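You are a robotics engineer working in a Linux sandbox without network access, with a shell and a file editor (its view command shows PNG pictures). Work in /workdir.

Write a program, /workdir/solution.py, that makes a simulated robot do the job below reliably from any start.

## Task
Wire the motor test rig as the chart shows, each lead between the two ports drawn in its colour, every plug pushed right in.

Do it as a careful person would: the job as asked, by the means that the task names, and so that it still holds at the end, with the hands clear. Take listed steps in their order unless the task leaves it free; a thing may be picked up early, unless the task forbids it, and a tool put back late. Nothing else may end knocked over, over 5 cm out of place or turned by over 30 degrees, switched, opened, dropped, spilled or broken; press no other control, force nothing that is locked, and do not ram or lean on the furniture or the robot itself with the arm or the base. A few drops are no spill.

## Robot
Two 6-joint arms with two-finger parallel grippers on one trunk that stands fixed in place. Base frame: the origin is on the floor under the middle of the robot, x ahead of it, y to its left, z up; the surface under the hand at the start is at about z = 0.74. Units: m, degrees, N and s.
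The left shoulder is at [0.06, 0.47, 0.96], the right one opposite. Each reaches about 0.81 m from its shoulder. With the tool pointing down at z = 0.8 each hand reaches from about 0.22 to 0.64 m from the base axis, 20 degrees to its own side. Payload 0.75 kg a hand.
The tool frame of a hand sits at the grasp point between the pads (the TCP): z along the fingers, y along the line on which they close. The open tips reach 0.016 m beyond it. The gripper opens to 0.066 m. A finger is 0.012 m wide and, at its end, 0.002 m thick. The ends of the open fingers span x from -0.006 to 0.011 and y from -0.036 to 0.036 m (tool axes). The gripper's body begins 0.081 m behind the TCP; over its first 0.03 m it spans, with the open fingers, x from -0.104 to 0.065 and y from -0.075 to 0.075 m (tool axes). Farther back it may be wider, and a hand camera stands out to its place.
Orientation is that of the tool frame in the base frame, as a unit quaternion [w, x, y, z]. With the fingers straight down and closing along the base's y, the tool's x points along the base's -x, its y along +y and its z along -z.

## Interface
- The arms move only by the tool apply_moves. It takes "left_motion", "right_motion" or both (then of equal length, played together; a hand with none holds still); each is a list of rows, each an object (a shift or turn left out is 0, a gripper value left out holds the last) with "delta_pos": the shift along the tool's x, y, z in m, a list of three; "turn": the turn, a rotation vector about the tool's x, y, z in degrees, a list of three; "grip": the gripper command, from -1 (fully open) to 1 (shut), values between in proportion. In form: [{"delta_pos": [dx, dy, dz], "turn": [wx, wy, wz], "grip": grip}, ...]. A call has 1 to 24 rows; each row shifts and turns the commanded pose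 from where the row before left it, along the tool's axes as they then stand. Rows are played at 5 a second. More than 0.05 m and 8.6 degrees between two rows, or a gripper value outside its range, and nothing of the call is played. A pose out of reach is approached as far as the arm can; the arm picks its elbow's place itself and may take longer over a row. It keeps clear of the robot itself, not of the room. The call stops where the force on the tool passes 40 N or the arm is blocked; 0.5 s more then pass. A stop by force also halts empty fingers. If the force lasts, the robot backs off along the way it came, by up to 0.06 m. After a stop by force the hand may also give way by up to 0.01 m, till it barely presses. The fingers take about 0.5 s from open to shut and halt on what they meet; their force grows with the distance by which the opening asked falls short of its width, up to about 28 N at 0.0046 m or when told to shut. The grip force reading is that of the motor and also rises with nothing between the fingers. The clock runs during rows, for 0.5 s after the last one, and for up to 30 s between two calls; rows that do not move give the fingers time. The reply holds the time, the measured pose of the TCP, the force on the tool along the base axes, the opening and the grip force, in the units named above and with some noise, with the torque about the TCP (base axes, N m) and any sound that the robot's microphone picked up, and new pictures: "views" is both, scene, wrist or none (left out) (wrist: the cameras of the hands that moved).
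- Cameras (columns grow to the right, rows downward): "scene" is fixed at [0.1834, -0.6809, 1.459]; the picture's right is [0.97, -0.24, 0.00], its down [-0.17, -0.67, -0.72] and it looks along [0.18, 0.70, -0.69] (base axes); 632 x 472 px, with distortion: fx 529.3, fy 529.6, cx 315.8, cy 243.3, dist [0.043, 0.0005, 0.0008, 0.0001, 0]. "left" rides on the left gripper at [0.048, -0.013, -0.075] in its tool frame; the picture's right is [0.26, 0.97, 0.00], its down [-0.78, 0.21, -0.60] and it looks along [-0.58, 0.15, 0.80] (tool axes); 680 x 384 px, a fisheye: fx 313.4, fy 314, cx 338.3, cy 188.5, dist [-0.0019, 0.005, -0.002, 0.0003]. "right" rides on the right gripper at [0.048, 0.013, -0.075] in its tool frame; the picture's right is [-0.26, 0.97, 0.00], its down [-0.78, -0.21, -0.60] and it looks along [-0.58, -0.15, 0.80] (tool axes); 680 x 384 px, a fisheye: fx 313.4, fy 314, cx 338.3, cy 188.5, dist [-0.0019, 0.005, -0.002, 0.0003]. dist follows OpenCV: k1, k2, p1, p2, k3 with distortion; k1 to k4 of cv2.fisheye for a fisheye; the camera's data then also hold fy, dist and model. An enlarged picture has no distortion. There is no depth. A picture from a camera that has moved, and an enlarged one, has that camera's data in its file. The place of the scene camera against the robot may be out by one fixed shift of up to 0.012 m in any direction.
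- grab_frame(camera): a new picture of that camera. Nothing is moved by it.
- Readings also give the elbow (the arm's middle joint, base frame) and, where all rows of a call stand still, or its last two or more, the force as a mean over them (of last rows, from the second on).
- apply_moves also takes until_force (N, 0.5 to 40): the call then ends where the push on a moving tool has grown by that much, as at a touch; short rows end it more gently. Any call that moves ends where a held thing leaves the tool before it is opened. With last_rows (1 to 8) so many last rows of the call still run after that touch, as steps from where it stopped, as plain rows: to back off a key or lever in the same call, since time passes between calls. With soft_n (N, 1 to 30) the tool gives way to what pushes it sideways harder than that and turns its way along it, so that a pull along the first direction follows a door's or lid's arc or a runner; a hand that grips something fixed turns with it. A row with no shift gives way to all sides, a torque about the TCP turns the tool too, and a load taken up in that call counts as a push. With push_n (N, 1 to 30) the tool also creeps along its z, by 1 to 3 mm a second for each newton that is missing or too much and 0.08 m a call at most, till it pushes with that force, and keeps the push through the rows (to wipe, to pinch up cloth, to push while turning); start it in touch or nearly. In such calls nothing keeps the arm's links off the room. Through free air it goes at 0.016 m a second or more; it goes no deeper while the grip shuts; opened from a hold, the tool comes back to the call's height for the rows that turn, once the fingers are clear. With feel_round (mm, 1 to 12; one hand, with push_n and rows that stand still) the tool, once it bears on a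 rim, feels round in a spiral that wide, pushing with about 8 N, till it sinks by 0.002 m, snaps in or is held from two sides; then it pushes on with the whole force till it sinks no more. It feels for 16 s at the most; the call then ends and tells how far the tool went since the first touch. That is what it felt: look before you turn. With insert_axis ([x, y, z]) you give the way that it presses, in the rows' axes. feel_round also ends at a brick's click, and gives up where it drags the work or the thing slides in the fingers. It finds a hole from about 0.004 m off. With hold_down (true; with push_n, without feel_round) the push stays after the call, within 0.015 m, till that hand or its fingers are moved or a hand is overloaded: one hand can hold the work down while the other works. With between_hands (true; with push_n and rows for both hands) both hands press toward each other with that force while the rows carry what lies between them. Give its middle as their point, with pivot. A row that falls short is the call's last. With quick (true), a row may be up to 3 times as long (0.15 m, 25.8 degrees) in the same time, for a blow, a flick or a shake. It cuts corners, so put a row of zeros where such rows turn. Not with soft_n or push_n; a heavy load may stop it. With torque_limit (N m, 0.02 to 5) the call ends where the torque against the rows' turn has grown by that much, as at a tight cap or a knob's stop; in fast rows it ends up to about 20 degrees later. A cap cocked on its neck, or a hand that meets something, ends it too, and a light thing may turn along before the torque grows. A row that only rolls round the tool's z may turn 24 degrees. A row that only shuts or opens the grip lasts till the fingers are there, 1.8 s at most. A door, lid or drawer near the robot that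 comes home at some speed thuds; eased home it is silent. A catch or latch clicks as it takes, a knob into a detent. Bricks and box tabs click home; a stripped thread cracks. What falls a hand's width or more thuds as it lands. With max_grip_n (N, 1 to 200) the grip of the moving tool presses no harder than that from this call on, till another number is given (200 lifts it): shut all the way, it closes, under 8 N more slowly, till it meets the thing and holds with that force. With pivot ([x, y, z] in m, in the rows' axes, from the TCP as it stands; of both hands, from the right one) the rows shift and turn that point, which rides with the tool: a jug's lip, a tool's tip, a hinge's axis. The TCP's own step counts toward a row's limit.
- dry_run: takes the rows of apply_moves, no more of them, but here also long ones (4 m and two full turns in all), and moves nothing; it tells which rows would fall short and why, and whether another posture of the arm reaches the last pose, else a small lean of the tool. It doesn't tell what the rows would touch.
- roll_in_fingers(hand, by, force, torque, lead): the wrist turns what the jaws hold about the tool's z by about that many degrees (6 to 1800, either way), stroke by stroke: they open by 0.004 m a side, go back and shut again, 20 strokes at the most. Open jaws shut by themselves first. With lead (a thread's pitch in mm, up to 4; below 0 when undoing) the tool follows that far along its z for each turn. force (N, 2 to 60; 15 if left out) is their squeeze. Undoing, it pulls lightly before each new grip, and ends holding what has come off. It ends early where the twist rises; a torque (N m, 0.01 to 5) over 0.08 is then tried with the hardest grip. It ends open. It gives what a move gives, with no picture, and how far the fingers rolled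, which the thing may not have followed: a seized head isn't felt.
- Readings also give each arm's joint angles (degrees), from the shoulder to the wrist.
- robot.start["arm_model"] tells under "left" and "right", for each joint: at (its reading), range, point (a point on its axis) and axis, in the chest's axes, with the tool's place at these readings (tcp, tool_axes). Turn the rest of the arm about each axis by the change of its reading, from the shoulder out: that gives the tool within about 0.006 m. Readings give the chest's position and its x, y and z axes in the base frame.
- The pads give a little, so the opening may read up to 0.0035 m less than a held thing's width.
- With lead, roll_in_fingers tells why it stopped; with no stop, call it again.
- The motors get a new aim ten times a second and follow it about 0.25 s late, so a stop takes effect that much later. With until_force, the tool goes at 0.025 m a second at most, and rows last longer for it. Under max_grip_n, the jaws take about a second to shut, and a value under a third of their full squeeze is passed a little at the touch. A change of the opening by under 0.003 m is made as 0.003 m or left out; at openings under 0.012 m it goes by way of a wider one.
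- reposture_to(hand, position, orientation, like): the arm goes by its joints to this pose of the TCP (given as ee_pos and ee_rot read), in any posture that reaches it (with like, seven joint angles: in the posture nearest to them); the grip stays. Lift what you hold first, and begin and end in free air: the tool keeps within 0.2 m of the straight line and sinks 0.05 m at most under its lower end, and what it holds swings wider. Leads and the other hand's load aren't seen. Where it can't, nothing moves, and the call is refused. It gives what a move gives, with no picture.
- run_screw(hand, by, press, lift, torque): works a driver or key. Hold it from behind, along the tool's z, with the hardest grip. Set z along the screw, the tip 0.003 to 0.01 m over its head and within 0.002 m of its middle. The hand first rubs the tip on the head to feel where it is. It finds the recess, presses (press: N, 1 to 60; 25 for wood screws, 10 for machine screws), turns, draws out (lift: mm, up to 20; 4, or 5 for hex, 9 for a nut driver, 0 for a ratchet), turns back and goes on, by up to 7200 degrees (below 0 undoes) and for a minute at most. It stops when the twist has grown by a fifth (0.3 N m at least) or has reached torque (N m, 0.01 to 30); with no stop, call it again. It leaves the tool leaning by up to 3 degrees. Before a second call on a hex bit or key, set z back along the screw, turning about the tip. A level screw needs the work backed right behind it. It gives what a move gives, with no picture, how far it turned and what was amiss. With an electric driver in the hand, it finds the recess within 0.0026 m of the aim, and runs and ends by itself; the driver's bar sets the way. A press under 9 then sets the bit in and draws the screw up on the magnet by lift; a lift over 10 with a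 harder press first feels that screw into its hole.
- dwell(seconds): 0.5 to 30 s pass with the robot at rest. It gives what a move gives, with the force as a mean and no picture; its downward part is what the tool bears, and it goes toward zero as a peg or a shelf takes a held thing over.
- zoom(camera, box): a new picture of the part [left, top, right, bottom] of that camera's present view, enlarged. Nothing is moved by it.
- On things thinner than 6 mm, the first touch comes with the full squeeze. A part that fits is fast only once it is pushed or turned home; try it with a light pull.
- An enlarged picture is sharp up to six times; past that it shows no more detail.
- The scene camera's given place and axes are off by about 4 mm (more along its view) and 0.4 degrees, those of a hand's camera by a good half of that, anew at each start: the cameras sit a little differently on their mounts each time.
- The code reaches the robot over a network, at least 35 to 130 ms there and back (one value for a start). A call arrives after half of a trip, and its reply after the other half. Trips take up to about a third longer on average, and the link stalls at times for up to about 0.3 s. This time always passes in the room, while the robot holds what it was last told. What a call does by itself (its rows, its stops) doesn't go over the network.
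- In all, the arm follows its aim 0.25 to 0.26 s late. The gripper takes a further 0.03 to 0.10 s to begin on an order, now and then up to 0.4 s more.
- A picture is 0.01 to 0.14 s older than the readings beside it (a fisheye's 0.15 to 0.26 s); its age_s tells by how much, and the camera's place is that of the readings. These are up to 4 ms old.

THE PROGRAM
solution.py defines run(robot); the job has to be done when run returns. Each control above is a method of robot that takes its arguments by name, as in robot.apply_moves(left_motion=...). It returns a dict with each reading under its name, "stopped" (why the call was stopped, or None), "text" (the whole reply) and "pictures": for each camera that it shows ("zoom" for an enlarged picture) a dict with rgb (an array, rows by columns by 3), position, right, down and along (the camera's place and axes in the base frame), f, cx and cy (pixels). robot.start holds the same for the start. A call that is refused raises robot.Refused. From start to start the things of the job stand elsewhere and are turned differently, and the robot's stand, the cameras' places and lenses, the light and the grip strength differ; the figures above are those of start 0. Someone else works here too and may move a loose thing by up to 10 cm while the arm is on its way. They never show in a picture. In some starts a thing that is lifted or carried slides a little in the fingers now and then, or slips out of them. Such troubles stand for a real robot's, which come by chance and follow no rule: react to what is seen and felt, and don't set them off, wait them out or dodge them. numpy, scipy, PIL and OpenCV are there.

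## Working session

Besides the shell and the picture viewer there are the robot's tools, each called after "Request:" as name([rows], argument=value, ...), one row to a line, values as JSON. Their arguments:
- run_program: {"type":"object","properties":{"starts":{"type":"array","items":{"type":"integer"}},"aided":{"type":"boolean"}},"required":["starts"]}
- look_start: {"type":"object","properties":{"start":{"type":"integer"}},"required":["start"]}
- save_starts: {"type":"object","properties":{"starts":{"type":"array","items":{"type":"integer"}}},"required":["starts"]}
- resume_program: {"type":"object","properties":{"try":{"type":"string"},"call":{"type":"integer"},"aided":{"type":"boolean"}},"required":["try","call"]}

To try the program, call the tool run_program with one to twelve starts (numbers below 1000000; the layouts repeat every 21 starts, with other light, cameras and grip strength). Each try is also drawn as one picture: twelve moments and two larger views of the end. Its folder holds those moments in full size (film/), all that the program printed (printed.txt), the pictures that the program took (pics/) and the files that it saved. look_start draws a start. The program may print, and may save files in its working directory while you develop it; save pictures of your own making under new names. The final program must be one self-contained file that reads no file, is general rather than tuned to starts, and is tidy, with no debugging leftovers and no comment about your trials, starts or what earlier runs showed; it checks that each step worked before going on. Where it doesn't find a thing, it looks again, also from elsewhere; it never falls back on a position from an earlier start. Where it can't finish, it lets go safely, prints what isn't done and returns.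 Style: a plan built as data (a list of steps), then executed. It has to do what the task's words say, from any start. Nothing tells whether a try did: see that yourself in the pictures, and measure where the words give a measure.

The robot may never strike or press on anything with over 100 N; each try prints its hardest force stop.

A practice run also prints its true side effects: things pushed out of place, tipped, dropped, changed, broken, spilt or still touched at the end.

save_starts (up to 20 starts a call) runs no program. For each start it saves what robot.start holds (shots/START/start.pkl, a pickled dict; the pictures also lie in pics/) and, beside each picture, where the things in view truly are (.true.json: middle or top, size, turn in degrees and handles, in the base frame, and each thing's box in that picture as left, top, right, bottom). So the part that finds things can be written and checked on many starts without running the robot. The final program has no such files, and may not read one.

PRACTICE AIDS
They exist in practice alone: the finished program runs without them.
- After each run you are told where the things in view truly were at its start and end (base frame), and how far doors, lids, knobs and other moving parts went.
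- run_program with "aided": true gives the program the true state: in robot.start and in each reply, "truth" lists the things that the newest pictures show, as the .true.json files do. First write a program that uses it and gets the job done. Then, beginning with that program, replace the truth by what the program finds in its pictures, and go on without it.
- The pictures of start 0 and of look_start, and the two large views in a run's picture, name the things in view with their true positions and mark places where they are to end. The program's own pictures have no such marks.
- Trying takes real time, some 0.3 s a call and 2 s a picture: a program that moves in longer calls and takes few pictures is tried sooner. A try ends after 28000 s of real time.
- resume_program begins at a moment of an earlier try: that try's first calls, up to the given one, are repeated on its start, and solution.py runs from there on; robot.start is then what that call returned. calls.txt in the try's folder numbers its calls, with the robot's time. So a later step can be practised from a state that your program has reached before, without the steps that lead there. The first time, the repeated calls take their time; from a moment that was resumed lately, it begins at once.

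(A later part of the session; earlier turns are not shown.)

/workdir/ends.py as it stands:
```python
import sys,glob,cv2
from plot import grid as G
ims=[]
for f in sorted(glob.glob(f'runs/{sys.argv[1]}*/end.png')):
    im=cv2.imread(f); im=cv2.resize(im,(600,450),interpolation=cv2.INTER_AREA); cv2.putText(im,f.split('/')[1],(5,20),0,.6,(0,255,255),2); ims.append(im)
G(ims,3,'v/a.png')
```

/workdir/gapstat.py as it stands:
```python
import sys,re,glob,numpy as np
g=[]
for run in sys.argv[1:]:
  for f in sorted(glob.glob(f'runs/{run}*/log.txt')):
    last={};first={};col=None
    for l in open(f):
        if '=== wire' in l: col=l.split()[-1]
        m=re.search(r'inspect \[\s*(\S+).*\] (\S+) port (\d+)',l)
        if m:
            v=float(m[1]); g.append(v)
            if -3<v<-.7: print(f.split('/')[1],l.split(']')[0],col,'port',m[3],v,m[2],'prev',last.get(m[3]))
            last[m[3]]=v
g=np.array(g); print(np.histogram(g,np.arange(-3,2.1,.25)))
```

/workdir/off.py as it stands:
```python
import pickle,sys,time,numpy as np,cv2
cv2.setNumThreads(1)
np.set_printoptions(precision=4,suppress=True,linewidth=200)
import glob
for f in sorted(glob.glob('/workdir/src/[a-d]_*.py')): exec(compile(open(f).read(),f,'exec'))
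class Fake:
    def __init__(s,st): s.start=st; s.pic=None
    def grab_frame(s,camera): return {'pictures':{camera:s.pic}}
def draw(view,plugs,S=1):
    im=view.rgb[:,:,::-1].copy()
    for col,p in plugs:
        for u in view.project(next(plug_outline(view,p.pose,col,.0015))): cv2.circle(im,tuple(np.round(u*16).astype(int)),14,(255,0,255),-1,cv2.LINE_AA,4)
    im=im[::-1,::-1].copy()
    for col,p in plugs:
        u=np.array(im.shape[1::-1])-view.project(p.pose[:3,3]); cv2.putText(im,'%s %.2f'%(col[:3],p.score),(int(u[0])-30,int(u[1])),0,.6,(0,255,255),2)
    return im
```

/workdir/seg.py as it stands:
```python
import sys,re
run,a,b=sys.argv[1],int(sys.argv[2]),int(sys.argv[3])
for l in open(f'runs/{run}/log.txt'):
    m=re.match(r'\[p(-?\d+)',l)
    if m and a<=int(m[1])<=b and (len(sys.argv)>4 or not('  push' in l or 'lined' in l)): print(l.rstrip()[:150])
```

Request:
run_program(starts=[87,89,90,91,93,98,99,100,101,102,105,118])

```text
start 87: the program ran to its end; ended at 938 s after 529 calls; force stops 0; side effects: none; picture: runs/027_start87/film.png
truly, at the start (base frame, m): red test lead middle [0.294, 0.349, 0.743]; red plug middle [0.394, 0.427, 0.746], turned -66.0 degrees; red plug middle [0.414, 0.366, 0.746], turned -65.0 degrees; black test lead middle [0.343, 0.173, 0.743]; black plug middle [0.456, 0.219, 0.746], turned -80.0 degrees; black plug middle [0.466, 0.165, 0.746], turned -80.0 degrees; white test lead middle [0.361, -0.087, 0.743]; white plug middle [0.467, -0.026, 0.746], turned -73.0 degrees; white plug middle [0.483, -0.077, 0.746], turned -73.0 degrees; yellow test lead middle [0.361, 0.315, 0.744]; yellow plug middle [0.463, 0.323, 0.746], turned -111.0 degrees; yellow plug middle [0.49, 0.264, 0.746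], turned -105.0 degrees; blue test lead middle [0.273, -0.261, 0.743]; blue plug middle [0.359, -0.173, 0.746], turned -57.0 degrees; blue plug middle [0.388, -0.218, 0.746], turned -57.0 degrees; green test lead middle [0.327, 0.083, 0.743]
truly, at the end (base frame, m): red test lead middle [0.42, 0.26, 0.765]; red plug middle [0.527, 0.365, 0.785], turned -90.0 degrees; red plug middle [0.527, 0.155, 0.785], turned -90.0 degrees; black test lead middle [0.42, 0.224, 0.762]; black plug middle [0.527, 0.325, 0.785], turned -90.0 degrees; black plug middle [0.527, 0.122, 0.785], turned -90.0 degrees; white test lead middle [0.424, 0.132, 0.776]; white plug middle [0.526, 0.089, 0.785], turned -91.0 degrees; white plug middle [0.526, 0.23, 0.785], turned -11.0 degrees; yellow test lead middle [0.434, -0.024, 0.766]; yellow plug middle [0.527, -0.092, 0.785], turned -90.0 degrees; yellow plug middle [0.527, 0.056, 0.785], turned -90.0 degrees; blue test lead middle [0.419, -0.062, 0.781]; blue plug middle [0.527, -0.158, 0.785], turned -90.0 degrees; blue plug middle [0.527, 0.023, 0.785], turned 92.0 degrees; green test lead middle [0.412, -0.066, 0.763]
seated [0, 1, 2, 3, 4, 5, 6, 7, 8, 9, 10, 11]

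start 89: the program ran to its end; ended at 977 s after 538 calls; force stops 0; side effects: none; picture: runs/027_start89/film.png
truly, at the start (base frame, m): red test lead middle [0.334, 0.391, 0.743]; red plug middle [0.456, 0.409, 0.746], turned -94.0 degrees; red plug middle [0.452, 0.355, 0.746], turned -94.0 degrees; black test lead middle [0.366, 0.176, 0.743]; black plug middle [0.484, 0.207, 0.746], turned -88.0 degrees; black plug middle [0.486, 0.153, 0.746], turned -88.0 degrees; white test lead middle [0.311, -0.135, 0.744]; white plug middle [0.41, -0.064, 0.746], turned -69.0 degrees; white plug middle [0.431, -0.114, 0.746], turned -68.0 degrees; yellow test lead middle [0.344, 0.29, 0.743]; yellow plug middle [0.465, 0.311, 0.746], turned -93.0 degrees; yellow plug middle [0.462, 0.257, 0.746], turned -93.0 degrees; blue test lead middle [0.365, -0.181, 0.743]; blue plug middle [0.484, -0.211, 0.746], turned -116.0 degrees; blue plug middle [0.46, -0.259, 0.746], turned -116.0 degrees; green test lead middle [0.364, -0.03, 0.743]
truly, at the end (base frame, m): red test lead middle [0.42, 0.258, 0.765]; red plug middle [0.527, 0.365, 0.785], turned -90.0 degrees; red plug middle [0.527, 0.155, 0.785], turned -90.0 degrees; black test lead middle [0.42, 0.223, 0.762]; black plug middle [0.527, 0.325, 0.785], turned -90.0 degrees; black plug middle [0.527, 0.122, 0.785], turned -90.0 degrees; white test lead middle [0.438, 0.18, 0.772]; white plug middle [0.526, 0.089, 0.785], turned -90.0 degrees; white plug middle [0.526, 0.23, 0.785], turned -90.0 degrees; yellow test lead middle [0.428, -0.016, 0.764]; yellow plug middle [0.527, -0.092, 0.785], turned -90.0 degrees; yellow plug middle [0.527, 0.056, 0.785], turned -90.0 degrees; blue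 test lead middle [0.458, -0.061, 0.77]; blue plug middle [0.527, 0.023, 0.785], turned -90.0 degrees; blue plug middle [0.527, -0.158, 0.785], turned -90.0 degrees; green test lead middle [0.425, -0.035, 0.762]
seated [0, 1, 2, 3, 4, 5, 6, 7, 8, 9, 10, 11]

start 90: the program ran to its end; ended at 765 s after 468 calls; force stops 0; side effects: none; picture: runs/027_start90/film.png
truly, at the start (base frame, m): red test lead middle [0.37, 0.358, 0.743]; red plug middle [0.492, 0.344, 0.746], turned -109.0 degrees; red plug middle [0.474, 0.293, 0.746], turned -109.0 degrees; black test lead middle [0.326, 0.052, 0.743]; black plug middle [0.454, 0.05, 0.746], turned -101.0 degrees; black plug middle [0.431, 0.004, 0.746], turned -99.0 degrees; white test lead middle [0.355, -0.156, 0.743]; white plug middle [0.477, -0.16, 0.746], turned -105.0 degrees; white plug middle [0.463, -0.213, 0.746], turned -105.0 degrees; yellow test lead middle [0.3, 0.135, 0.743]; yellow plug middle [0.414, 0.18, 0.746], turned -81.0 degrees; yellow plug middle [0.422, 0.127, 0.746], turned -81.0 degrees; blue test lead middle [0.376, -0.362, 0.743]; blue plug middle [0.496, -0.336, 0.746], turned -91.0 degrees; blue plug middle [0.495, -0.39, 0.746], turned -91.0 degrees; green test lead middle [0.323, -0.055, 0.743]
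truly, at the end (base frame, m): red test lead middle [0.42, 0.16, 0.765]; red plug middle [0.527, 0.265, 0.785], turned -90.0 degrees; red plug middle [0.527, 0.055, 0.785], turned -90.0 degrees; black test lead middle [0.42, 0.123, 0.764]; black plug middle [0.527, 0.225, 0.785], turned -90.0 degrees; black plug middle [0.527, 0.022, 0.785], turned -90.0 degrees; white test lead middle [0.413, 0.059, 0.762]; white plug middle [0.526, 0.13, 0.785], turned -90.0 degrees; white plug middle [0.526, -0.011, 0.785], turned -90.0 degrees; yellow test lead middle [0.418, -0.127, 0.774]; yellow plug middle [0.527, -0.044, 0.785], turned -91.0 degrees; yellow plug middle [0.527, -0.192, 0.785], turned -51.0 degrees; blue test lead middle [0.416, -0.163, 0.766]; blue plug middle [0.527, -0.077, 0.785], turned -90.0 degrees; blue plug middle [0.527, -0.258, 0.785], turned -90.0 degrees; green test lead middle [0.412, -0.17, 0.762]
seated [0, 1, 2, 3, 4, 5, 6, 7, 8, 9, 10, 11]

start 91: the program ran to its end; ended at 881 s after 503 calls; force stops 0; side effects: none; picture: runs/027_start91/film.png
truly, at the start (base frame, m): red test lead middle [0.312, 0.332, 0.744]; red plug middle [0.416, 0.397, 0.746], turned -71.0 degrees; red plug middle [0.433, 0.346, 0.746], turned -71.0 degrees; black test lead middle [0.351, 0.084, 0.743]; black plug middle [0.447, 0.159, 0.746], turned -65.0 degrees; black plug middle [0.47, 0.11, 0.746], turned -65.0 degrees; white test lead middle [0.368, -0.08, 0.743]; white plug middle [0.486, -0.048, 0.746], turned -88.0 degrees; white plug middle [0.488, -0.102, 0.746], turned -88.0 degrees; yellow test lead middle [0.363, 0.285, 0.743]; yellow plug middle [0.486, 0.277, 0.746], turned -106.0 degrees; yellow plug middle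 [0.471, 0.226, 0.746], turned -106.0 degrees; blue test lead middle [0.313, -0.25, 0.743]; blue plug middle [0.393, -0.157, 0.746], turned -53.0 degrees; blue plug middle [0.425, -0.2, 0.746], turned -53.0 degrees; green test lead middle [0.314, 0.015, 0.744]
truly, at the end (base frame, m): red test lead middle [0.419, 0.26, 0.769]; red plug middle [0.527, 0.365, 0.785], turned -90.0 degrees; red plug middle [0.527, 0.155, 0.785], turned -90.0 degrees; black test lead middle [0.419, 0.225, 0.769]; black plug middle [0.527, 0.325, 0.785], turned -90.0 degrees; black plug middle [0.527, 0.122, 0.785], turned -90.0 degrees; white test lead middle [0.417, 0.156, 0.764]; white plug middle [0.526, 0.089, 0.785], turned 106.0 degrees; white plug middle [0.526, 0.23, 0.785], turned 116.0 degrees; yellow test lead middle [0.413, -0.018, 0.764]; yellow plug middle [0.527, 0.056, 0.785], turned -90.0 degrees; yellow plug middle [0.527, -0.092, 0.785], turned -90.0 degrees; blue test lead middle [0.433, -0.067, 0.775]; blue plug middle [0.527, -0.158, 0.785], turned -90.0 degrees; blue plug middle [0.527, 0.023, 0.785], turned -90.0 degrees; green test lead middle [0.412, -0.066, 0.763]
seated [0, 1, 2, 3, 4, 5, 6, 7, 8, 9, 10, 11]

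start 93: the program ran to its end; ended at 763 s after 462 calls; force stops 0; side effects: none; picture: runs/027_start93/film.png
truly, at the start (base frame, m): red test lead middle [0.317, 0.39, 0.743]; red plug middle [0.439, 0.404, 0.746], turned -96.0 degrees; red plug middle [0.434, 0.351, 0.746], turned -96.0 degrees; black test lead middle [0.315, 0.166, 0.743]; black plug middle [0.436, 0.142, 0.746], turned -114.0 degrees; black plug middle [0.414, 0.093, 0.746], turned -114.0 degrees; white test lead middle [0.264, -0.14, 0.743]; white plug middle [0.383, -0.112, 0.746], turned -89.0 degrees; white plug middle [0.383, -0.166, 0.746], turned -89.0 degrees; yellow test lead middle [0.322, 0.264, 0.743]; yellow plug middle [0.439, 0.301, 0.746], turned -86.0 degrees; yellow plug middle [0.444, 0.247, 0.746], turned -86.0 degrees; blue test lead middle [0.287, -0.333, 0.743]; blue plug middle [0.363, -0.236, 0.746], turned -51.0 degrees; blue plug middle [0.397, -0.278, 0.746], turned -51.0 degrees; green test lead middle [0.295, -0.039, 0.743]
truly, at the end (base frame, m): red test lead middle [0.37, 0.21, 0.766]; red plug middle [0.477, 0.315, 0.785], turned -90.0 degrees; red plug middle [0.477, 0.105, 0.785], turned -90.0 degrees; black test lead middle [0.37, 0.175, 0.761]; black plug middle [0.477, 0.275, 0.785], turned -90.0 degrees; black plug middle [0.477, 0.072, 0.785], turned -90.0 degrees; white test lead middle [0.38, 0.107, 0.766]; white plug middle [0.476, 0.039, 0.785], turned -90.0 degrees; white plug middle [0.476, 0.18, 0.785], turned -90.0 degrees; yellow test lead middle [0.381, -0.066, 0.765]; yellow plug middle [0.477, -0.142, 0.785], turned -90.0 degrees; yellow plug middle [0.477, 0.006, 0.785], turned -90.0 degrees; blue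 test lead middle [0.366, -0.116, 0.765]; blue plug middle [0.477, -0.027, 0.785], turned -90.0 degrees; blue plug middle [0.477, -0.208, 0.785], turned -90.0 degrees; green test lead middle [0.435, -0.158, 0.807]
seated [0, 1, 2, 3, 4, 5, 6, 7, 8, 9, 10, 11]

start 98: the program ran to its end; ended at 768 s after 452 calls; force stops 0; side effects: none; picture: runs/027_start98/film.png
truly, at the start (base frame, m): red test lead middle [0.301, 0.353, 0.743]; red plug middle [0.398, 0.428, 0.746], turned -65.0 degrees; red plug middle [0.421, 0.379, 0.746], turned -65.0 degrees; black test lead middle [0.307, 0.017, 0.745]; black plug middle [0.387, 0.112, 0.746], turned -53.0 degrees; black plug middle [0.417, 0.068, 0.746], turned -52.0 degrees; white test lead middle [0.264, -0.094, 0.743]; white plug middle [0.384, -0.118, 0.746], turned -114.0 degrees; white plug middle [0.362, -0.167, 0.746], turned -114.0 degrees; yellow test lead middle [0.296, 0.213, 0.743]; yellow plug middle [0.415, 0.247, 0.746], turned -87.0 degrees; yellow plug middle [0.417, 0.193, 0.746], turned -87.0 degrees; blue test lead middle [0.372, -0.315, 0.743]; blue plug middle [0.491, -0.283, 0.746], turned -88.0 degrees; blue plug middle [0.493, -0.337, 0.746], turned -88.0 degrees; green test lead middle [0.301, -0.005, 0.744]
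truly, at the end (base frame, m): red test lead middle [0.369, 0.209, 0.77]; red plug middle [0.477, 0.315, 0.785], turned -90.0 degrees; red plug middle [0.477, 0.105, 0.785], turned -90.0 degrees; black test lead middle [0.37, 0.178, 0.767]; black plug middle [0.477, 0.275, 0.785], turned -90.0 degrees; black plug middle [0.477, 0.072, 0.785], turned -105.0 degrees; white test lead middle [0.363, 0.118, 0.765]; white plug middle [0.476, 0.18, 0.785], turned -90.0 degrees; white plug middle [0.476, 0.039, 0.785], turned -86.0 degrees; yellow test lead middle [0.364, -0.07, 0.763]; yellow plug middle [0.477, 0.006, 0.785], turned -90.0 degrees; yellow plug middle [0.477, -0.142, 0.785], turned -90.0 degrees; blue test lead middle [0.365, -0.118, 0.767]; blue plug middle [0.477, -0.027, 0.785], turned -90.0 degrees; blue plug middle [0.477, -0.208, 0.785], turned -90.0 degrees; green test lead middle [0.361, -0.115, 0.763]
seated [0, 1, 2, 3, 4, 5, 6, 7, 8, 9, 10, 11]

start 99: the program ran to its end; ended at 866 s after 475 calls; force stops 0; side effects: none; picture: runs/027_start99/film.png
truly, at the start (base frame, m): red test lead middle [0.34, 0.374, 0.744]; red plug middle [0.431, 0.436, 0.746], turned -77.0 degrees; red plug middle [0.474, 0.392, 0.746], turned -72.0 degrees; black test lead middle [0.366, 0.136, 0.743]; black plug middle [0.476, 0.191, 0.746], turned -76.0 degrees; black plug middle [0.489, 0.139, 0.746], turned -76.0 degrees; white test lead middle [0.341, -0.038, 0.743]; white plug middle [0.455, -0.075, 0.746], turned -119.0 degrees; white plug middle [0.433, -0.119, 0.746], turned -121.0 degrees; yellow test lead middle [0.347, 0.34, 0.744]; yellow plug middle [0.474, 0.34, 0.746], turned -97.0 degrees; yellow plug middle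 [0.454, 0.291, 0.746], turned -103.0 degrees; blue test lead middle [0.376, -0.185, 0.743]; blue plug middle [0.49, -0.231, 0.746], turned -124.0 degrees; blue plug middle [0.459, -0.275, 0.746], turned -124.0 degrees; green test lead middle [0.339, 0.047, 0.743]
truly, at the end (base frame, m): red test lead middle [0.419, 0.261, 0.772]; red plug middle [0.527, 0.365, 0.785], turned -90.0 degrees; red plug middle [0.527, 0.155, 0.785], turned -90.0 degrees; black test lead middle [0.42, 0.221, 0.762]; black plug middle [0.527, 0.325, 0.785], turned -90.0 degrees; black plug middle [0.527, 0.122, 0.785], turned -90.0 degrees; white test lead middle [0.423, 0.148, 0.773]; white plug middle [0.526, 0.089, 0.785], turned 91.0 degrees; white plug middle [0.526, 0.23, 0.785], turned 92.0 degrees; yellow test lead middle [0.488, -0.029, 0.759]; yellow plug middle [0.527, 0.056, 0.785], turned -90.0 degrees; yellow plug middle [0.527, -0.092, 0.785], turned 49.0 degrees; blue test lead middle [0.416, -0.067, 0.767]; blue plug middle [0.527, 0.023, 0.785], turned -90.0 degrees; blue plug middle [0.527, -0.158, 0.785], turned -90.0 degrees; green test lead middle [0.411, -0.067, 0.763]
seated [0, 1, 2, 3, 4, 5, 6, 7, 8, 9, 10, 11]

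start 100: the program ran to its end; ended at 736 s after 440 calls; force stops 0; side effects: none; picture: runs/027_start100/film.png
truly, at the start (base frame, m): red test lead middle [0.371, 0.294, 0.743]; red plug middle [0.491, 0.32, 0.746], turned -90.0 degrees; red plug middle [0.49, 0.266, 0.746], turned -91.0 degrees; black test lead middle [0.357, 0.164, 0.744]; black plug middle [0.424, 0.062, 0.746], turned -155.0 degrees; black plug middle [0.394, 0.051, 0.746], turned -151.0 degrees; white test lead middle [0.336, -0.172, 0.743]; white plug middle [0.457, -0.164, 0.746], turned -99.0 degrees; white plug middle [0.449, -0.218, 0.746], turned -99.0 degrees; yellow test lead middle [0.35, 0.178, 0.745]; yellow plug middle [0.447, 0.255, 0.746], turned -65.0 degrees; yellow plug middle [0.481, 0.173, 0.748], turned -84.0 degrees; blue test lead middle [0.37, -0.34, 0.743]; blue plug middle [0.471, -0.27, 0.746], turned -68.0 degrees; blue plug middle [0.492, -0.32, 0.746], turned -68.0 degrees; green test lead middle [0.343, -0.013, 0.743]
truly, at the end (base frame, m): red test lead middle [0.42, 0.16, 0.765]; red plug middle [0.527, 0.265, 0.785], turned -90.0 degrees; red plug middle [0.527, 0.055, 0.785], turned -90.0 degrees; black test lead middle [0.42, 0.123, 0.762]; black plug middle [0.527, 0.225, 0.785], turned -90.0 degrees; black plug middle [0.527, 0.022, 0.785], turned -90.0 degrees; white test lead middle [0.413, 0.06, 0.762]; white plug middle [0.526, 0.13, 0.785], turned -90.0 degrees; white plug middle [0.526, -0.011, 0.785], turned -90.0 degrees; yellow test lead middle [0.413, -0.119, 0.767]; yellow plug middle [0.527, -0.192, 0.785], turned 90.0 degrees; yellow plug middle [0.527, -0.044, 0.785], turned 90.0 degrees; blue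 test lead middle [0.415, -0.167, 0.768]; blue plug middle [0.527, -0.077, 0.785], turned -90.0 degrees; blue plug middle [0.527, -0.258, 0.785], turned -90.0 degrees; green test lead middle [0.412, -0.167, 0.763]
seated [0, 1, 2, 3, 4, 5, 6, 7, 8, 9, 10, 11]

start 101: the program ran to its end; ended at 1132 s after 623 calls; force stops 0; side effects: none; picture: runs/027_start101/film.png
truly, at the start (base frame, m): red test lead middle [0.328, 0.321, 0.743]; red plug middle [0.437, 0.378, 0.746], turned -75.0 degrees; red plug middle [0.451, 0.326, 0.746], turned -75.0 degrees; black test lead middle [0.279, 0.027, 0.744]; black plug middle [0.399, 0.053, 0.746], turned -90.0 degrees; black plug middle [0.399, -0.001, 0.746], turned -91.0 degrees; white test lead middle [0.284, -0.129, 0.743]; white plug middle [0.403, -0.104, 0.746], turned -91.0 degrees; white plug middle [0.403, -0.158, 0.746], turned -91.0 degrees; yellow test lead middle [0.319, 0.191, 0.743]; yellow plug middle [0.408, 0.274, 0.746], turned -60.0 degrees; yellow plug middle [0.436, 0.228, 0.746], turned -60.0 degrees; blue test lead middle [0.337, -0.239, 0.743]; blue plug middle [0.46, -0.245, 0.746], turned -105.0 degrees; blue plug middle [0.446, -0.297, 0.746], turned -105.0 degrees; green test lead middle [0.359, 0.006, 0.743]
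truly, at the end (base frame, m): red test lead middle [0.421, 0.21, 0.763]; red plug middle [0.527, 0.315, 0.785], turned -90.0 degrees; red plug middle [0.527, 0.105, 0.785], turned -90.0 degrees; black test lead middle [0.438, 0.173, 0.771]; black plug middle [0.527, 0.072, 0.785], turned -90.0 degrees; black plug middle [0.527, 0.275, 0.785], turned -90.0 degrees; white test lead middle [0.446, 0.107, 0.766]; white plug middle [0.526, 0.039, 0.785], turned -90.0 degrees; white plug middle [0.526, 0.18, 0.785], turned 90.0 degrees; yellow test lead middle [0.431, -0.069, 0.766]; yellow plug middle [0.527, 0.006, 0.785], turned -90.0 degrees; yellow plug middle [0.527, -0.142, 0.785], turned -90.0 degrees; blue test lead middle [0.416, -0.115, 0.767]; blue plug middle [0.527, -0.027, 0.785], turned -90.0 degrees; blue plug middle [0.527, -0.208, 0.785], turned -90.0 degrees; green test lead middle [0.412, -0.118, 0.763]
seated [0, 1, 2, 3, 4, 5, 6, 7, 8, 9, 10, 11]

start 102: the program ran to its end; ended at 864 s after 526 calls; force stops 0; side effects: none; picture: runs/027_start102/film.png
truly, at the start (base frame, m): red test lead middle [0.349, 0.412, 0.743]; red plug middle [0.466, 0.374, 0.746], turned -121.0 degrees; red plug middle [0.438, 0.328, 0.746], turned -121.0 degrees; black test lead middle [0.354, 0.052, 0.743]; black plug middle [0.469, 0.096, 0.746], turned -82.0 degrees; black plug middle [0.476, 0.043, 0.746], turned -82.0 degrees; white test lead middle [0.282, -0.172, 0.744]; white plug middle [0.408, -0.145, 0.746], turned -89.0 degrees; white plug middle [0.392, -0.203, 0.746], turned -89.0 degrees; yellow test lead middle [0.354, 0.226, 0.743]; yellow plug middle [0.477, 0.233, 0.746], turned -99.0 degrees; yellow plug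 middle [0.468, 0.18, 0.746], turned -99.0 degrees; blue test lead middle [0.353, -0.186, 0.743]; blue plug middle [0.474, -0.163, 0.746], turned -92.0 degrees; blue plug middle [0.472, -0.217, 0.746], turned -91.0 degrees; green test lead middle [0.313, -0.023, 0.743]
truly, at the end (base frame, m): red test lead middle [0.42, 0.159, 0.766]; red plug middle [0.527, 0.265, 0.785], turned -90.0 degrees; red plug middle [0.527, 0.055, 0.785], turned -90.0 degrees; black test lead middle [0.42, 0.124, 0.763]; black plug middle [0.527, 0.225, 0.785], turned -90.0 degrees; black plug middle [0.527, 0.022, 0.785], turned -90.0 degrees; white test lead middle [0.413, 0.059, 0.763]; white plug middle [0.526, 0.13, 0.785], turned -90.0 degrees; white plug middle [0.526, -0.011, 0.785], turned -90.0 degrees; yellow test lead middle [0.416, -0.123, 0.772]; yellow plug middle [0.527, -0.044, 0.785], turned -90.0 degrees; yellow plug middle [0.527, -0.192, 0.785], turned -97.0 degrees; blue test lead middle [0.417, -0.167, 0.763]; blue plug middle [0.527, -0.077, 0.785], turned -90.0 degrees; green test lead middle [0.411, -0.168, 0.764]; green plug middle [0.527, -0.11, 0.785], turned -90.0 degrees
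seated [0, 1, 2, 3, 4, 5, 6, 7, 8, 9, 10, 11]

start 105: the program ran to its end; ended at 713 s after 438 calls; force stops 0; side effects: none; picture: runs/027_start105/film.png
truly, at the start (base frame, m): red test lead middle [0.266, 0.265, 0.743]; red plug middle [0.374, 0.322, 0.746], turned -74.0 degrees; red plug middle [0.389, 0.27, 0.746], turned -75.0 degrees; black test lead middle [0.275, 0.103, 0.743]; black plug middle [0.391, 0.095, 0.746], turned -107.0 degrees; black plug middle [0.388, 0.043, 0.746], turned -112.0 degrees; white test lead middle [0.313, -0.157, 0.743]; white plug middle [0.432, -0.183, 0.746], turned -115.0 degrees; white plug middle [0.409, -0.231, 0.746], turned -115.0 degrees; yellow test lead middle [0.301, 0.19, 0.743]; yellow plug middle [0.43, 0.214, 0.746], turned -90.0 degrees; yellow plug middle [0.411, 0.162, 0.746], turned -89.0 degrees; blue test lead middle [0.269, -0.289, 0.743]; blue plug middle [0.392, -0.291, 0.746], turned -103.0 degrees; blue plug middle [0.38, -0.343, 0.746], turned -103.0 degrees; green test lead middle [0.283, -0.044, 0.743]
truly, at the end (base frame, m): red test lead middle [0.37, 0.159, 0.767]; red plug middle [0.477, 0.265, 0.785], turned -90.0 degrees; red plug middle [0.477, 0.055, 0.785], turned -90.0 degrees; black test lead middle [0.37, 0.124, 0.764]; black plug middle [0.477, 0.225, 0.785], turned -90.0 degrees; black plug middle [0.477, 0.022, 0.785], turned -90.0 degrees; white test lead middle [0.363, 0.059, 0.763]; white plug middle [0.476, 0.13, 0.785], turned -90.0 degrees; white plug middle [0.476, -0.011, 0.785], turned -90.0 degrees; yellow test lead middle [0.38, -0.121, 0.771]; yellow plug middle [0.477, -0.044, 0.785], turned 90.0 degrees; yellow plug middle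 [0.477, -0.192, 0.785], turned 90.0 degrees; blue test lead middle [0.366, -0.168, 0.768]; blue plug middle [0.477, -0.077, 0.785], turned -90.0 degrees; green test lead middle [0.362, -0.165, 0.762]; green plug middle [0.477, -0.11, 0.785], turned -90.0 degrees
seated [0, 1, 2, 3, 4, 5, 6, 7, 8, 9, 10, 11]

start 118: the program ran to its end; ended at 843 s after 483 calls; force stops 0; side effects: none; picture: runs/027_start118/film.png
truly, at the start (base frame, m): red test lead middle [0.3, 0.47, 0.743]; red plug middle [0.423, 0.48, 0.746], turned -98.0 degrees; red plug middle [0.415, 0.426, 0.746], turned -98.0 degrees; black test lead middle [0.264, 0.18, 0.744]; black plug middle [0.385, 0.161, 0.746], turned -111.0 degrees; black plug middle [0.365, 0.11, 0.746], turned -113.0 degrees; white test lead middle [0.31, 0.003, 0.743]; white plug middle [0.427, -0.033, 0.746], turned -120.0 degrees; white plug middle [0.4, -0.08, 0.746], turned -120.0 degrees; yellow test lead middle [0.281, 0.252, 0.744]; yellow plug middle [0.4, 0.29, 0.746], turned -85.0 degrees; yellow plug middle [0.401, 0.236, 0.746], turned -85.0 degrees; blue test lead middle [0.283, -0.153, 0.743]; blue plug middle [0.406, -0.149, 0.746], turned -101.0 degrees; blue plug middle [0.396, -0.202, 0.746], turned -101.0 degrees; green test lead middle [0.311, 0.062, 0.745]
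truly, at the end (base frame, m): red test lead middle [0.371, 0.26, 0.765]; red plug middle [0.477, 0.365, 0.785], turned -90.0 degrees; red plug middle [0.477, 0.155, 0.785], turned -90.0 degrees; black test lead middle [0.382, 0.226, 0.779]; black plug middle [0.477, 0.325, 0.785], turned 90.0 degrees; black plug middle [0.477, 0.122, 0.785], turned 90.0 degrees; white test lead middle [0.366, 0.156, 0.759]; white plug middle [0.476, 0.23, 0.785], turned -90.0 degrees; white plug middle [0.476, 0.089, 0.785], turned -90.0 degrees; yellow test lead middle [0.363, -0.015, 0.768]; yellow plug middle [0.477, 0.056, 0.785], turned -90.0 degrees; yellow plug middle [0.477, -0.092, 0.785], turned 126.0 degrees; blue test lead middle [0.367, -0.067, 0.763]; blue plug middle [0.477, 0.023, 0.785], turned -90.0 degrees; blue plug middle [0.477, -0.158, 0.785], turned -90.0 degrees; green test lead middle [0.362, -0.071, 0.764]
seated [0, 1, 2, 3, 4, 5, 6, 7, 8, 9, 10, 11]
```

```bash
cd /workdir; cp -r src src_027; python3 summ.py 027 600; python3 gapstat.py 027; python3 ends.py 027
```

```text
027_start100 end 736.1 s, 137 pics, 439 calls seated 12
   bla: *13 s1 *16 | whi: *13x2 | gre: *13x2 | yel: P@71 *16 *13 | red: *13 *16 | blu: *13 *16 | gre: !! All leads are wired as the chart shows.@137
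027_start101 end 1131.6 s, 186 pics, 622 calls seated 12
   whi: s3 OVER@24 P@25 SILENT@37 iNone@39 OVER@43 *13x2 | gre: *13x2 | yel: *16 AFRESH@96 pop@99 *13 M@104 *13 | red: *13 *16 | bla: cl0.0@137 P@138 *16x2 | blu: *13 *16 | gre: !! All leads are wired as the chart shows.@186
027_start102 end 863.9 s, 161 pics, 525 calls seated 12
   bla: *16x2 | whi: *13x2 | blu: thud@58 SLIP@58 *16 *13 | gre: *16x2 | yel: P@94 *16x2 | red: *16x2 | yel: iOUT-1.4@139 AGAIN@139 | blu: iOUT-0.9@144 AGAIN@144 | gre: iOUT-0.8@148 AGAIN@148 | gre: !! All leads are wired as the chart shows.@161
027_start105 end 713.2 s, 139 pics, 437 calls seated 12
   bla: *13x2 | whi: s1 *13x2 | gre: *16 *13 | yel: P@73 *13x2 | red: *13x2 | blu: *13 s4 *13 | gre: !! All leads are wired as the chart shows.@139
027_start118 end 843.2 s, 151 pics, 482 calls seated 12
   whi: s5 *13x2 | blu: *16 *13 | gre: *16 *13 | yel: *13 s1 *16 | bla: s2 cl12.0@91 *13 AFRESH@108 pop@111 *13 *16 | red: *16x2 | gre: !! All leads are wired as the chart shows.@151
027_start87 end 938.1 s, 159 pics, 528 calls seated 12
   bla: *13 *16 | whi: P@37 *13 s1 *13 | gre: *13x2 | yel: *13 AFRESH@83 pop@86 *16 M@93 s4 s2 *13 | red: *13x2 | blu: *13x2 | whi: iOUT-2.4@146 AGAIN@146 | gre: !! All leads are wired as the chart shows.@159
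027_start89 end 976.5 s, 166 pics, 537 calls seated 12
   bla: *16 *13 | whi: P@38 *13x2 | gre: *13x2 | yel: *13 M@87 *13 | red: *13 *16 | blu: *13 AFRESH@130 pop@133 *13x2 | blu: iOUT-0.8@153 AGAIN@153 | gre: !! All leads are wired as the chart shows.@166
027_start90 end 764.7 s, 147 pics, 467 calls seated 12
   bla: *16 *13 | whi: *13x2 | gre: *16x2 | yel: P@77 OVER@80 P@81 s3 *13 s1 *13 | red: *13 *16 | blu: *13x2 | gre: !! All leads are wired as the chart shows.@147
027_start91 end 880.7 s, 153 pics, 502 calls seated 12
   whi: P@21x2 s4 P@31 *13 s4 *13 | gre: *13x2 | yel: cl12.4@73 *13 s4 *13 | bla: *16x2 | red: *13 *16 | blu: s1 *13x2 | gre: !! All leads are wired as the chart shows.@153
027_start93 end 763.2 s, 142 pics, 461 calls seated 12
   bla: *13x2 | whi: P@37 *13 AFRESH@50 pop@53 *13 s1 *13 | gre: *13x2 | yel: *13x2 | red: *13x2 | blu: *13x2 | gre: !! All leads are wired as the chart shows.@142
027_start98 end 767.4 s, 142 pics, 451 calls seated 12
   bla: *13x2 | whi: P@37 *13x2 | gre: *13x2 | yel: *13 s4 *13 | red: *13 *16 | blu: *13x2 | gre: !! All leads are wired as the chart shows.@142
027_start99 end 865.8 s, 143 pics, 474 calls seated 12
   bla: *16 *13 | whi: thud@42 SLIP@42 P@43 s1 *13x2 | gre: *13x2 | yel: *13x2 | red: s1 *25 *16 | blu: *13x2 | gre: !! All leads are wired as the chart shows.@143
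027_start102 [p139 c454 yellow port 6 -1.4 0.65 prev -0.0
027_start102 [p144 c471 blue port 11 -0.9 0.73 prev 0.4
027_start102 [p148 c486 green port 10 -0.8 0.71 prev 0.6
027_start87 [p146 c488 white port 2 -2.4 0.76 prev 0.1
027_start89 [p153 c498 blue port 11 -0.8 0.76 prev 0.3
(array([ 0,  0,  1,  0,  0,  0,  1,  0,  3,  5,  7, 10, 75, 74, 94, 15, 11,
        5,  8,  5]), array([-3.  , -2.75, -2.5 , -2.25, -2.  , -1.75, -1.5 , -1.25, -1.  ,
       -0.75, -0.5 , -0.25,  0.  ,  0.25,  0.5 ,  0.75,  1.  ,  1.25,
        1.5 ,  1.75,  2.  ]))
```

View /workdir/v/a.png

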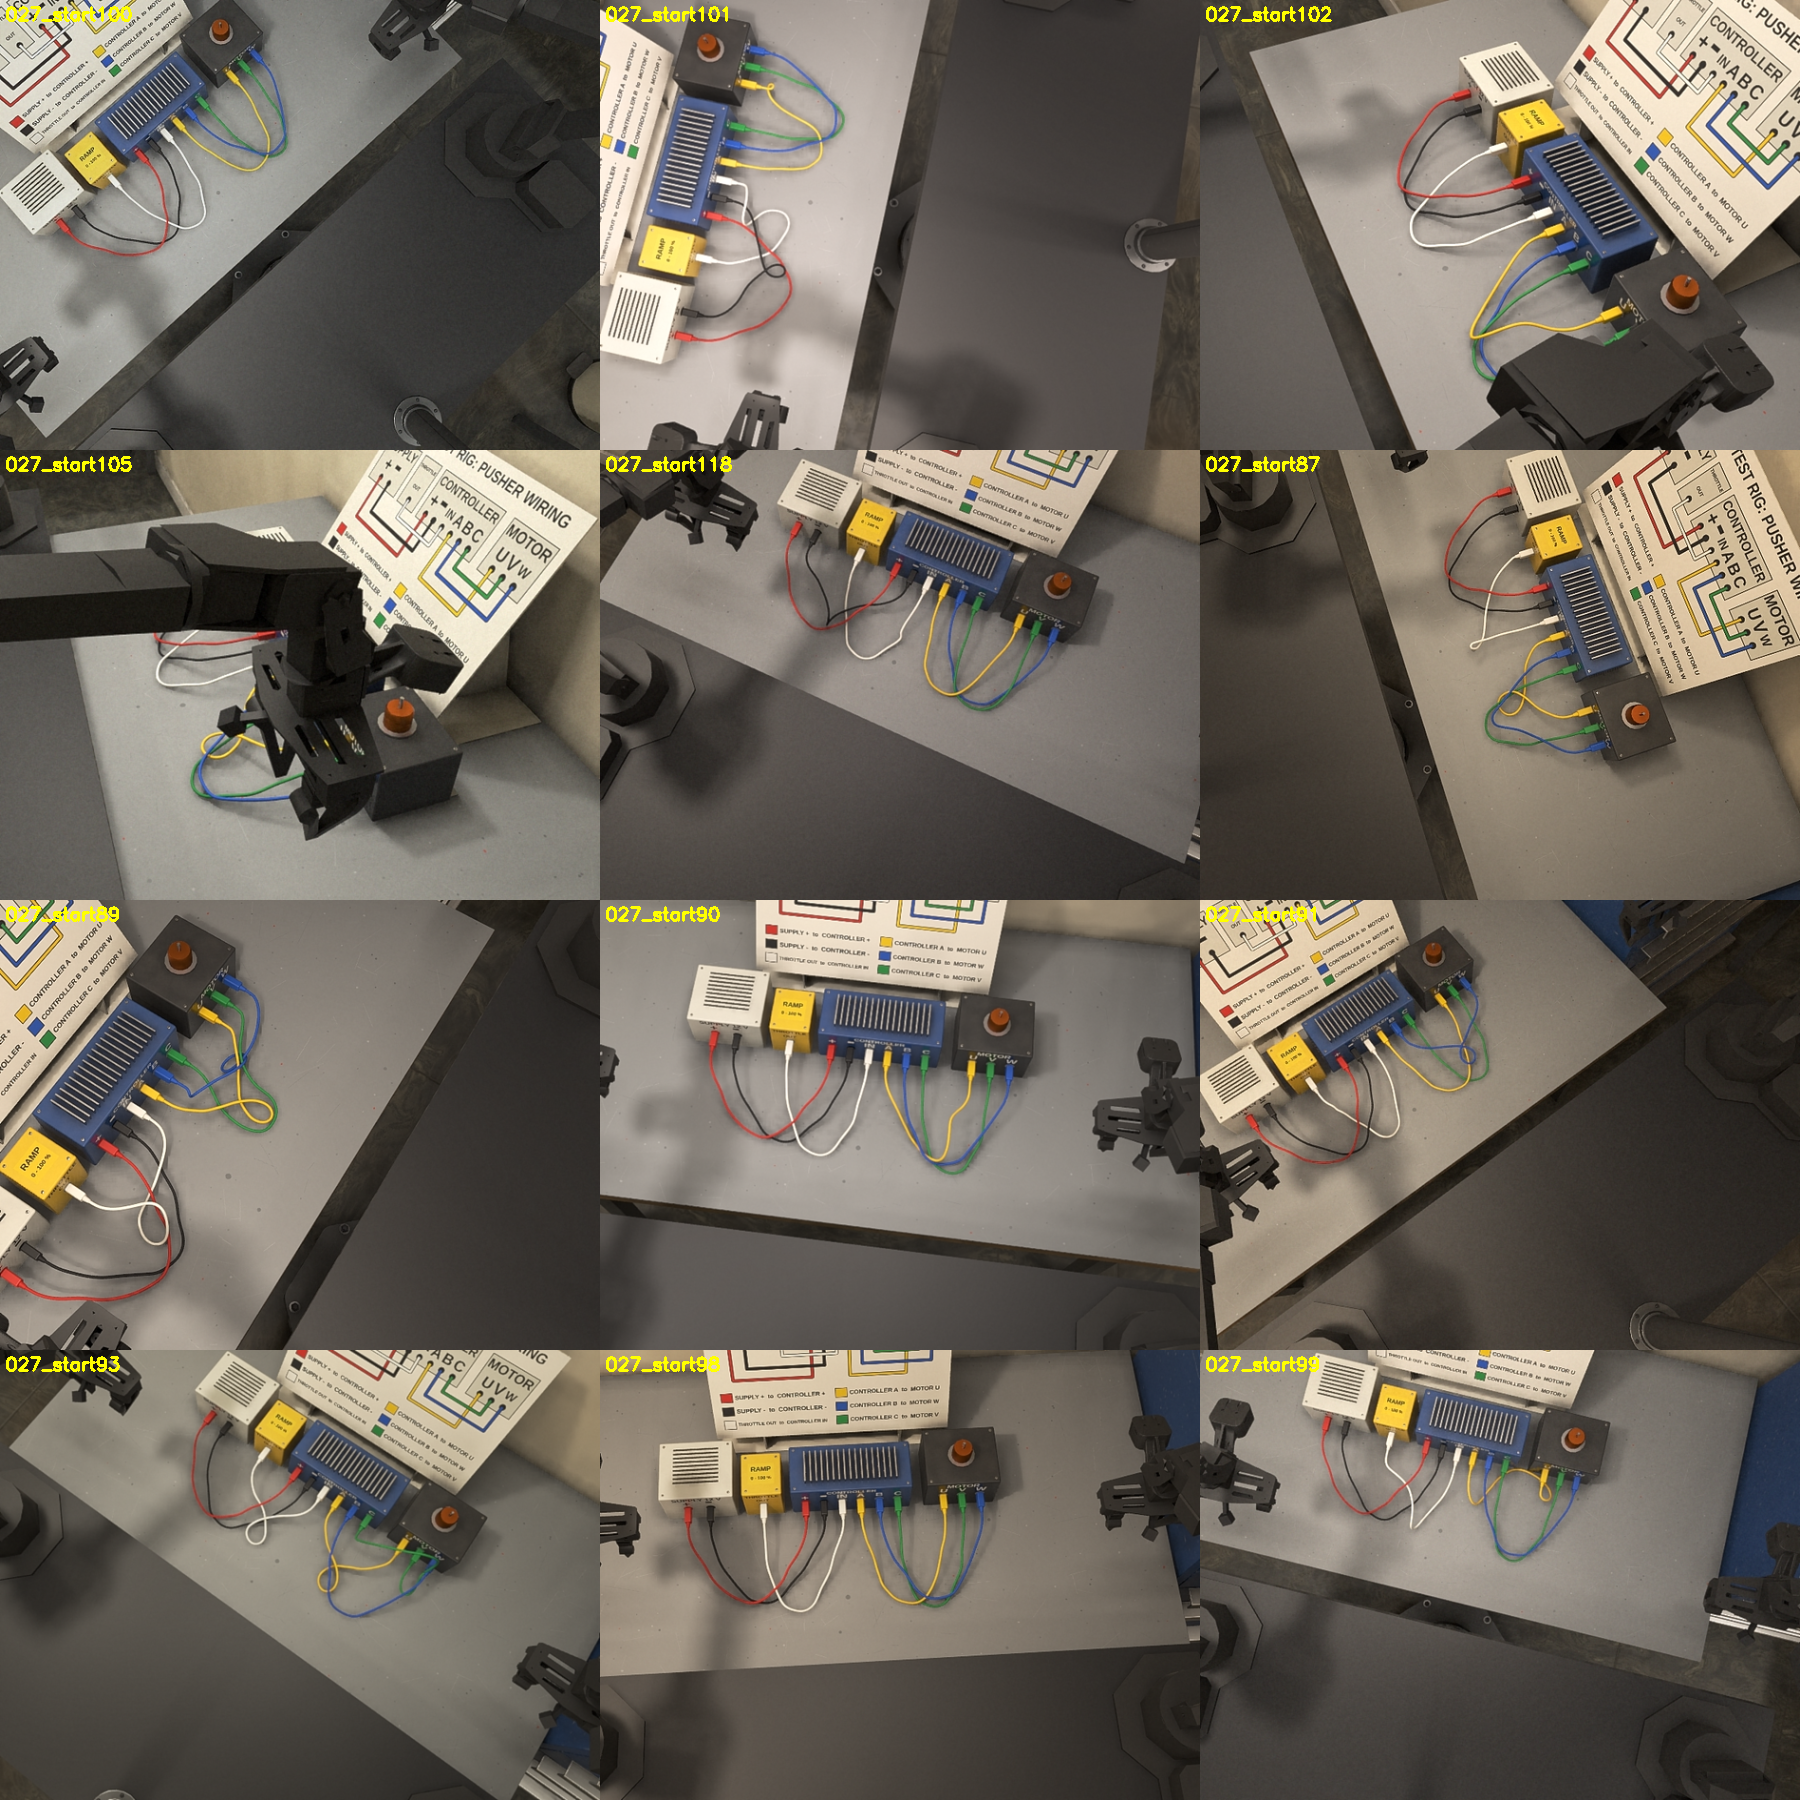

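```bash
cd /workdir; python3 seg.py 027_start101 20 47 v | cut -c1-140; python3 rec.py 027_start101 4 .5 32:39
```

```text
[p20 c49] red [443.2 329.6 744.5] 15; [428.6 382.4 744.6] 16;
[p20 c49] black [394.8   3.7 743.4] -0; [393.3  57.7 746.1] 1;
[p20 c49] white [ 399.1 -153.2  745.5] 0; [399.6 -99.2 745.3] 0; [394.6   3.7 743.7] -0;
[p20 c49] yellow [429.1 229.2 746. ] 31; [401.6 275.9 745.5] 31;
[p20 c49] green [478.3  10.8 744.8] 13; [464.2  62.9 744.8] 14;
[p20 c49] blue [ 443.4 -291.2  744.5] -16; [ 457.2 -238.3  744.9] -15;
[p20 c49] === wire white
[p21 c51] found [ 399.5 -153.7  745.2] -1; [399.8 -99.3 744.9] -1; [394.6   3.7 743.7] -0;
[p22 c54] pick left 20 0 0.0 [394.6   3.7 743.7] -0
[p23 c56]  style 3
[p24 c59] !! white lead: a cord lies over the white plug
[p25 c64] found [399.7 -99.5 745.4] -0; [ 399.7 -153.9  745.2] -1;
[p25 c64] pass_across
[p26 c66] pick right 20 0 0.0 [ 399.7 -153.9  745.2] -1
[p29 c75]  hold [ 1.2 -0.2 14.4] [ 0.2 18.8  0.8] 0.0109 0.80
[p29 c75] hoist right [ 398. -150.  746.] 0 1 0
[p29 c78] lay_down [368. -50. 746.] 0
[p30 c84] found [369.9 -49.3 745.2] 7; [ 366.8 -111.   745.2] -38;
[p31 c87] pick left 30 0 0.9 [ 366.8 -111.   745.2] -38
[p34 c97]  hold [-0.9  0.2 14.5] [-0.1 29.6 -0.2] 0.0109 0.83
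[p34 c97] hoist left [405.6 156.6 746. ] 65 -1.0 0
[p34 c100] plug_in 5
[p37 c107]  lined tip [-4.7  0.7 -0.1] rot [-5.7  0.3  0.1] F [-7.  9.  2.]  [ 0.4  0.5 13.4] [-0.6 32.4 -1.4] 0.50 [5]
[p37 c108]   push 3 tip [ 6.4  0.5 -1. ] rot [-5.5  0.4  0.2] F [-14.  11.   2.]
[p37 c109]   push 13 tip [16.3  4.5 -4.6] rot [-5.8 -0.2  0.9] F [-2. -9. -1.]
[p37 c110]   push 16 tip [17.1  6.8 -4.2] rot [-5.5 -0.1  0.5] F [ -4. -10.   0.]
[p37 c111]   push 16 tip [17.5  6.5 -4.5] rot [-5.8  0.   0.8] F [-5. -9. -0.]
[p37 c112]   push 19 tip [19.4  8.4 -3.7] rot [-5.8 -0.1  1. ] F [ -6. -10.  -0.]
[p37 c113]   push 22 tip [21.8 11.3 -3.6] rot [-5.8 -0.2  1.1] F [ -6. -11.   0.]
[p37 c114]   push 25 tip [22.3 13.  -4. ] rot [-5.7 -0.2  1.4] F [ -8. -10.   2.]
[p37 c115]   push 0 tip [22.  12.9 -4.7] rot [-6.  -0.2  1.4] F [ 3. -6. -1.]
[p37 c117] silent
[p39 c121]  inspect None 0.28 port 5 [4, 6, 5]
[p40 c123] found [356.8 167.8 745.2] 121; [393.4  58.9 745.4] 0;
[p41 c125] pick left 25 0 -0.1 [393.4  58.9 745.4] 0
[p43 c130] !! white lead: a cord lies over the white plug
[p44 c134] found [357.2 167.8 745.3] 121;
[p45 c136] pick left 15 8 1.7 [357.2 167.8 745.3] 121
```

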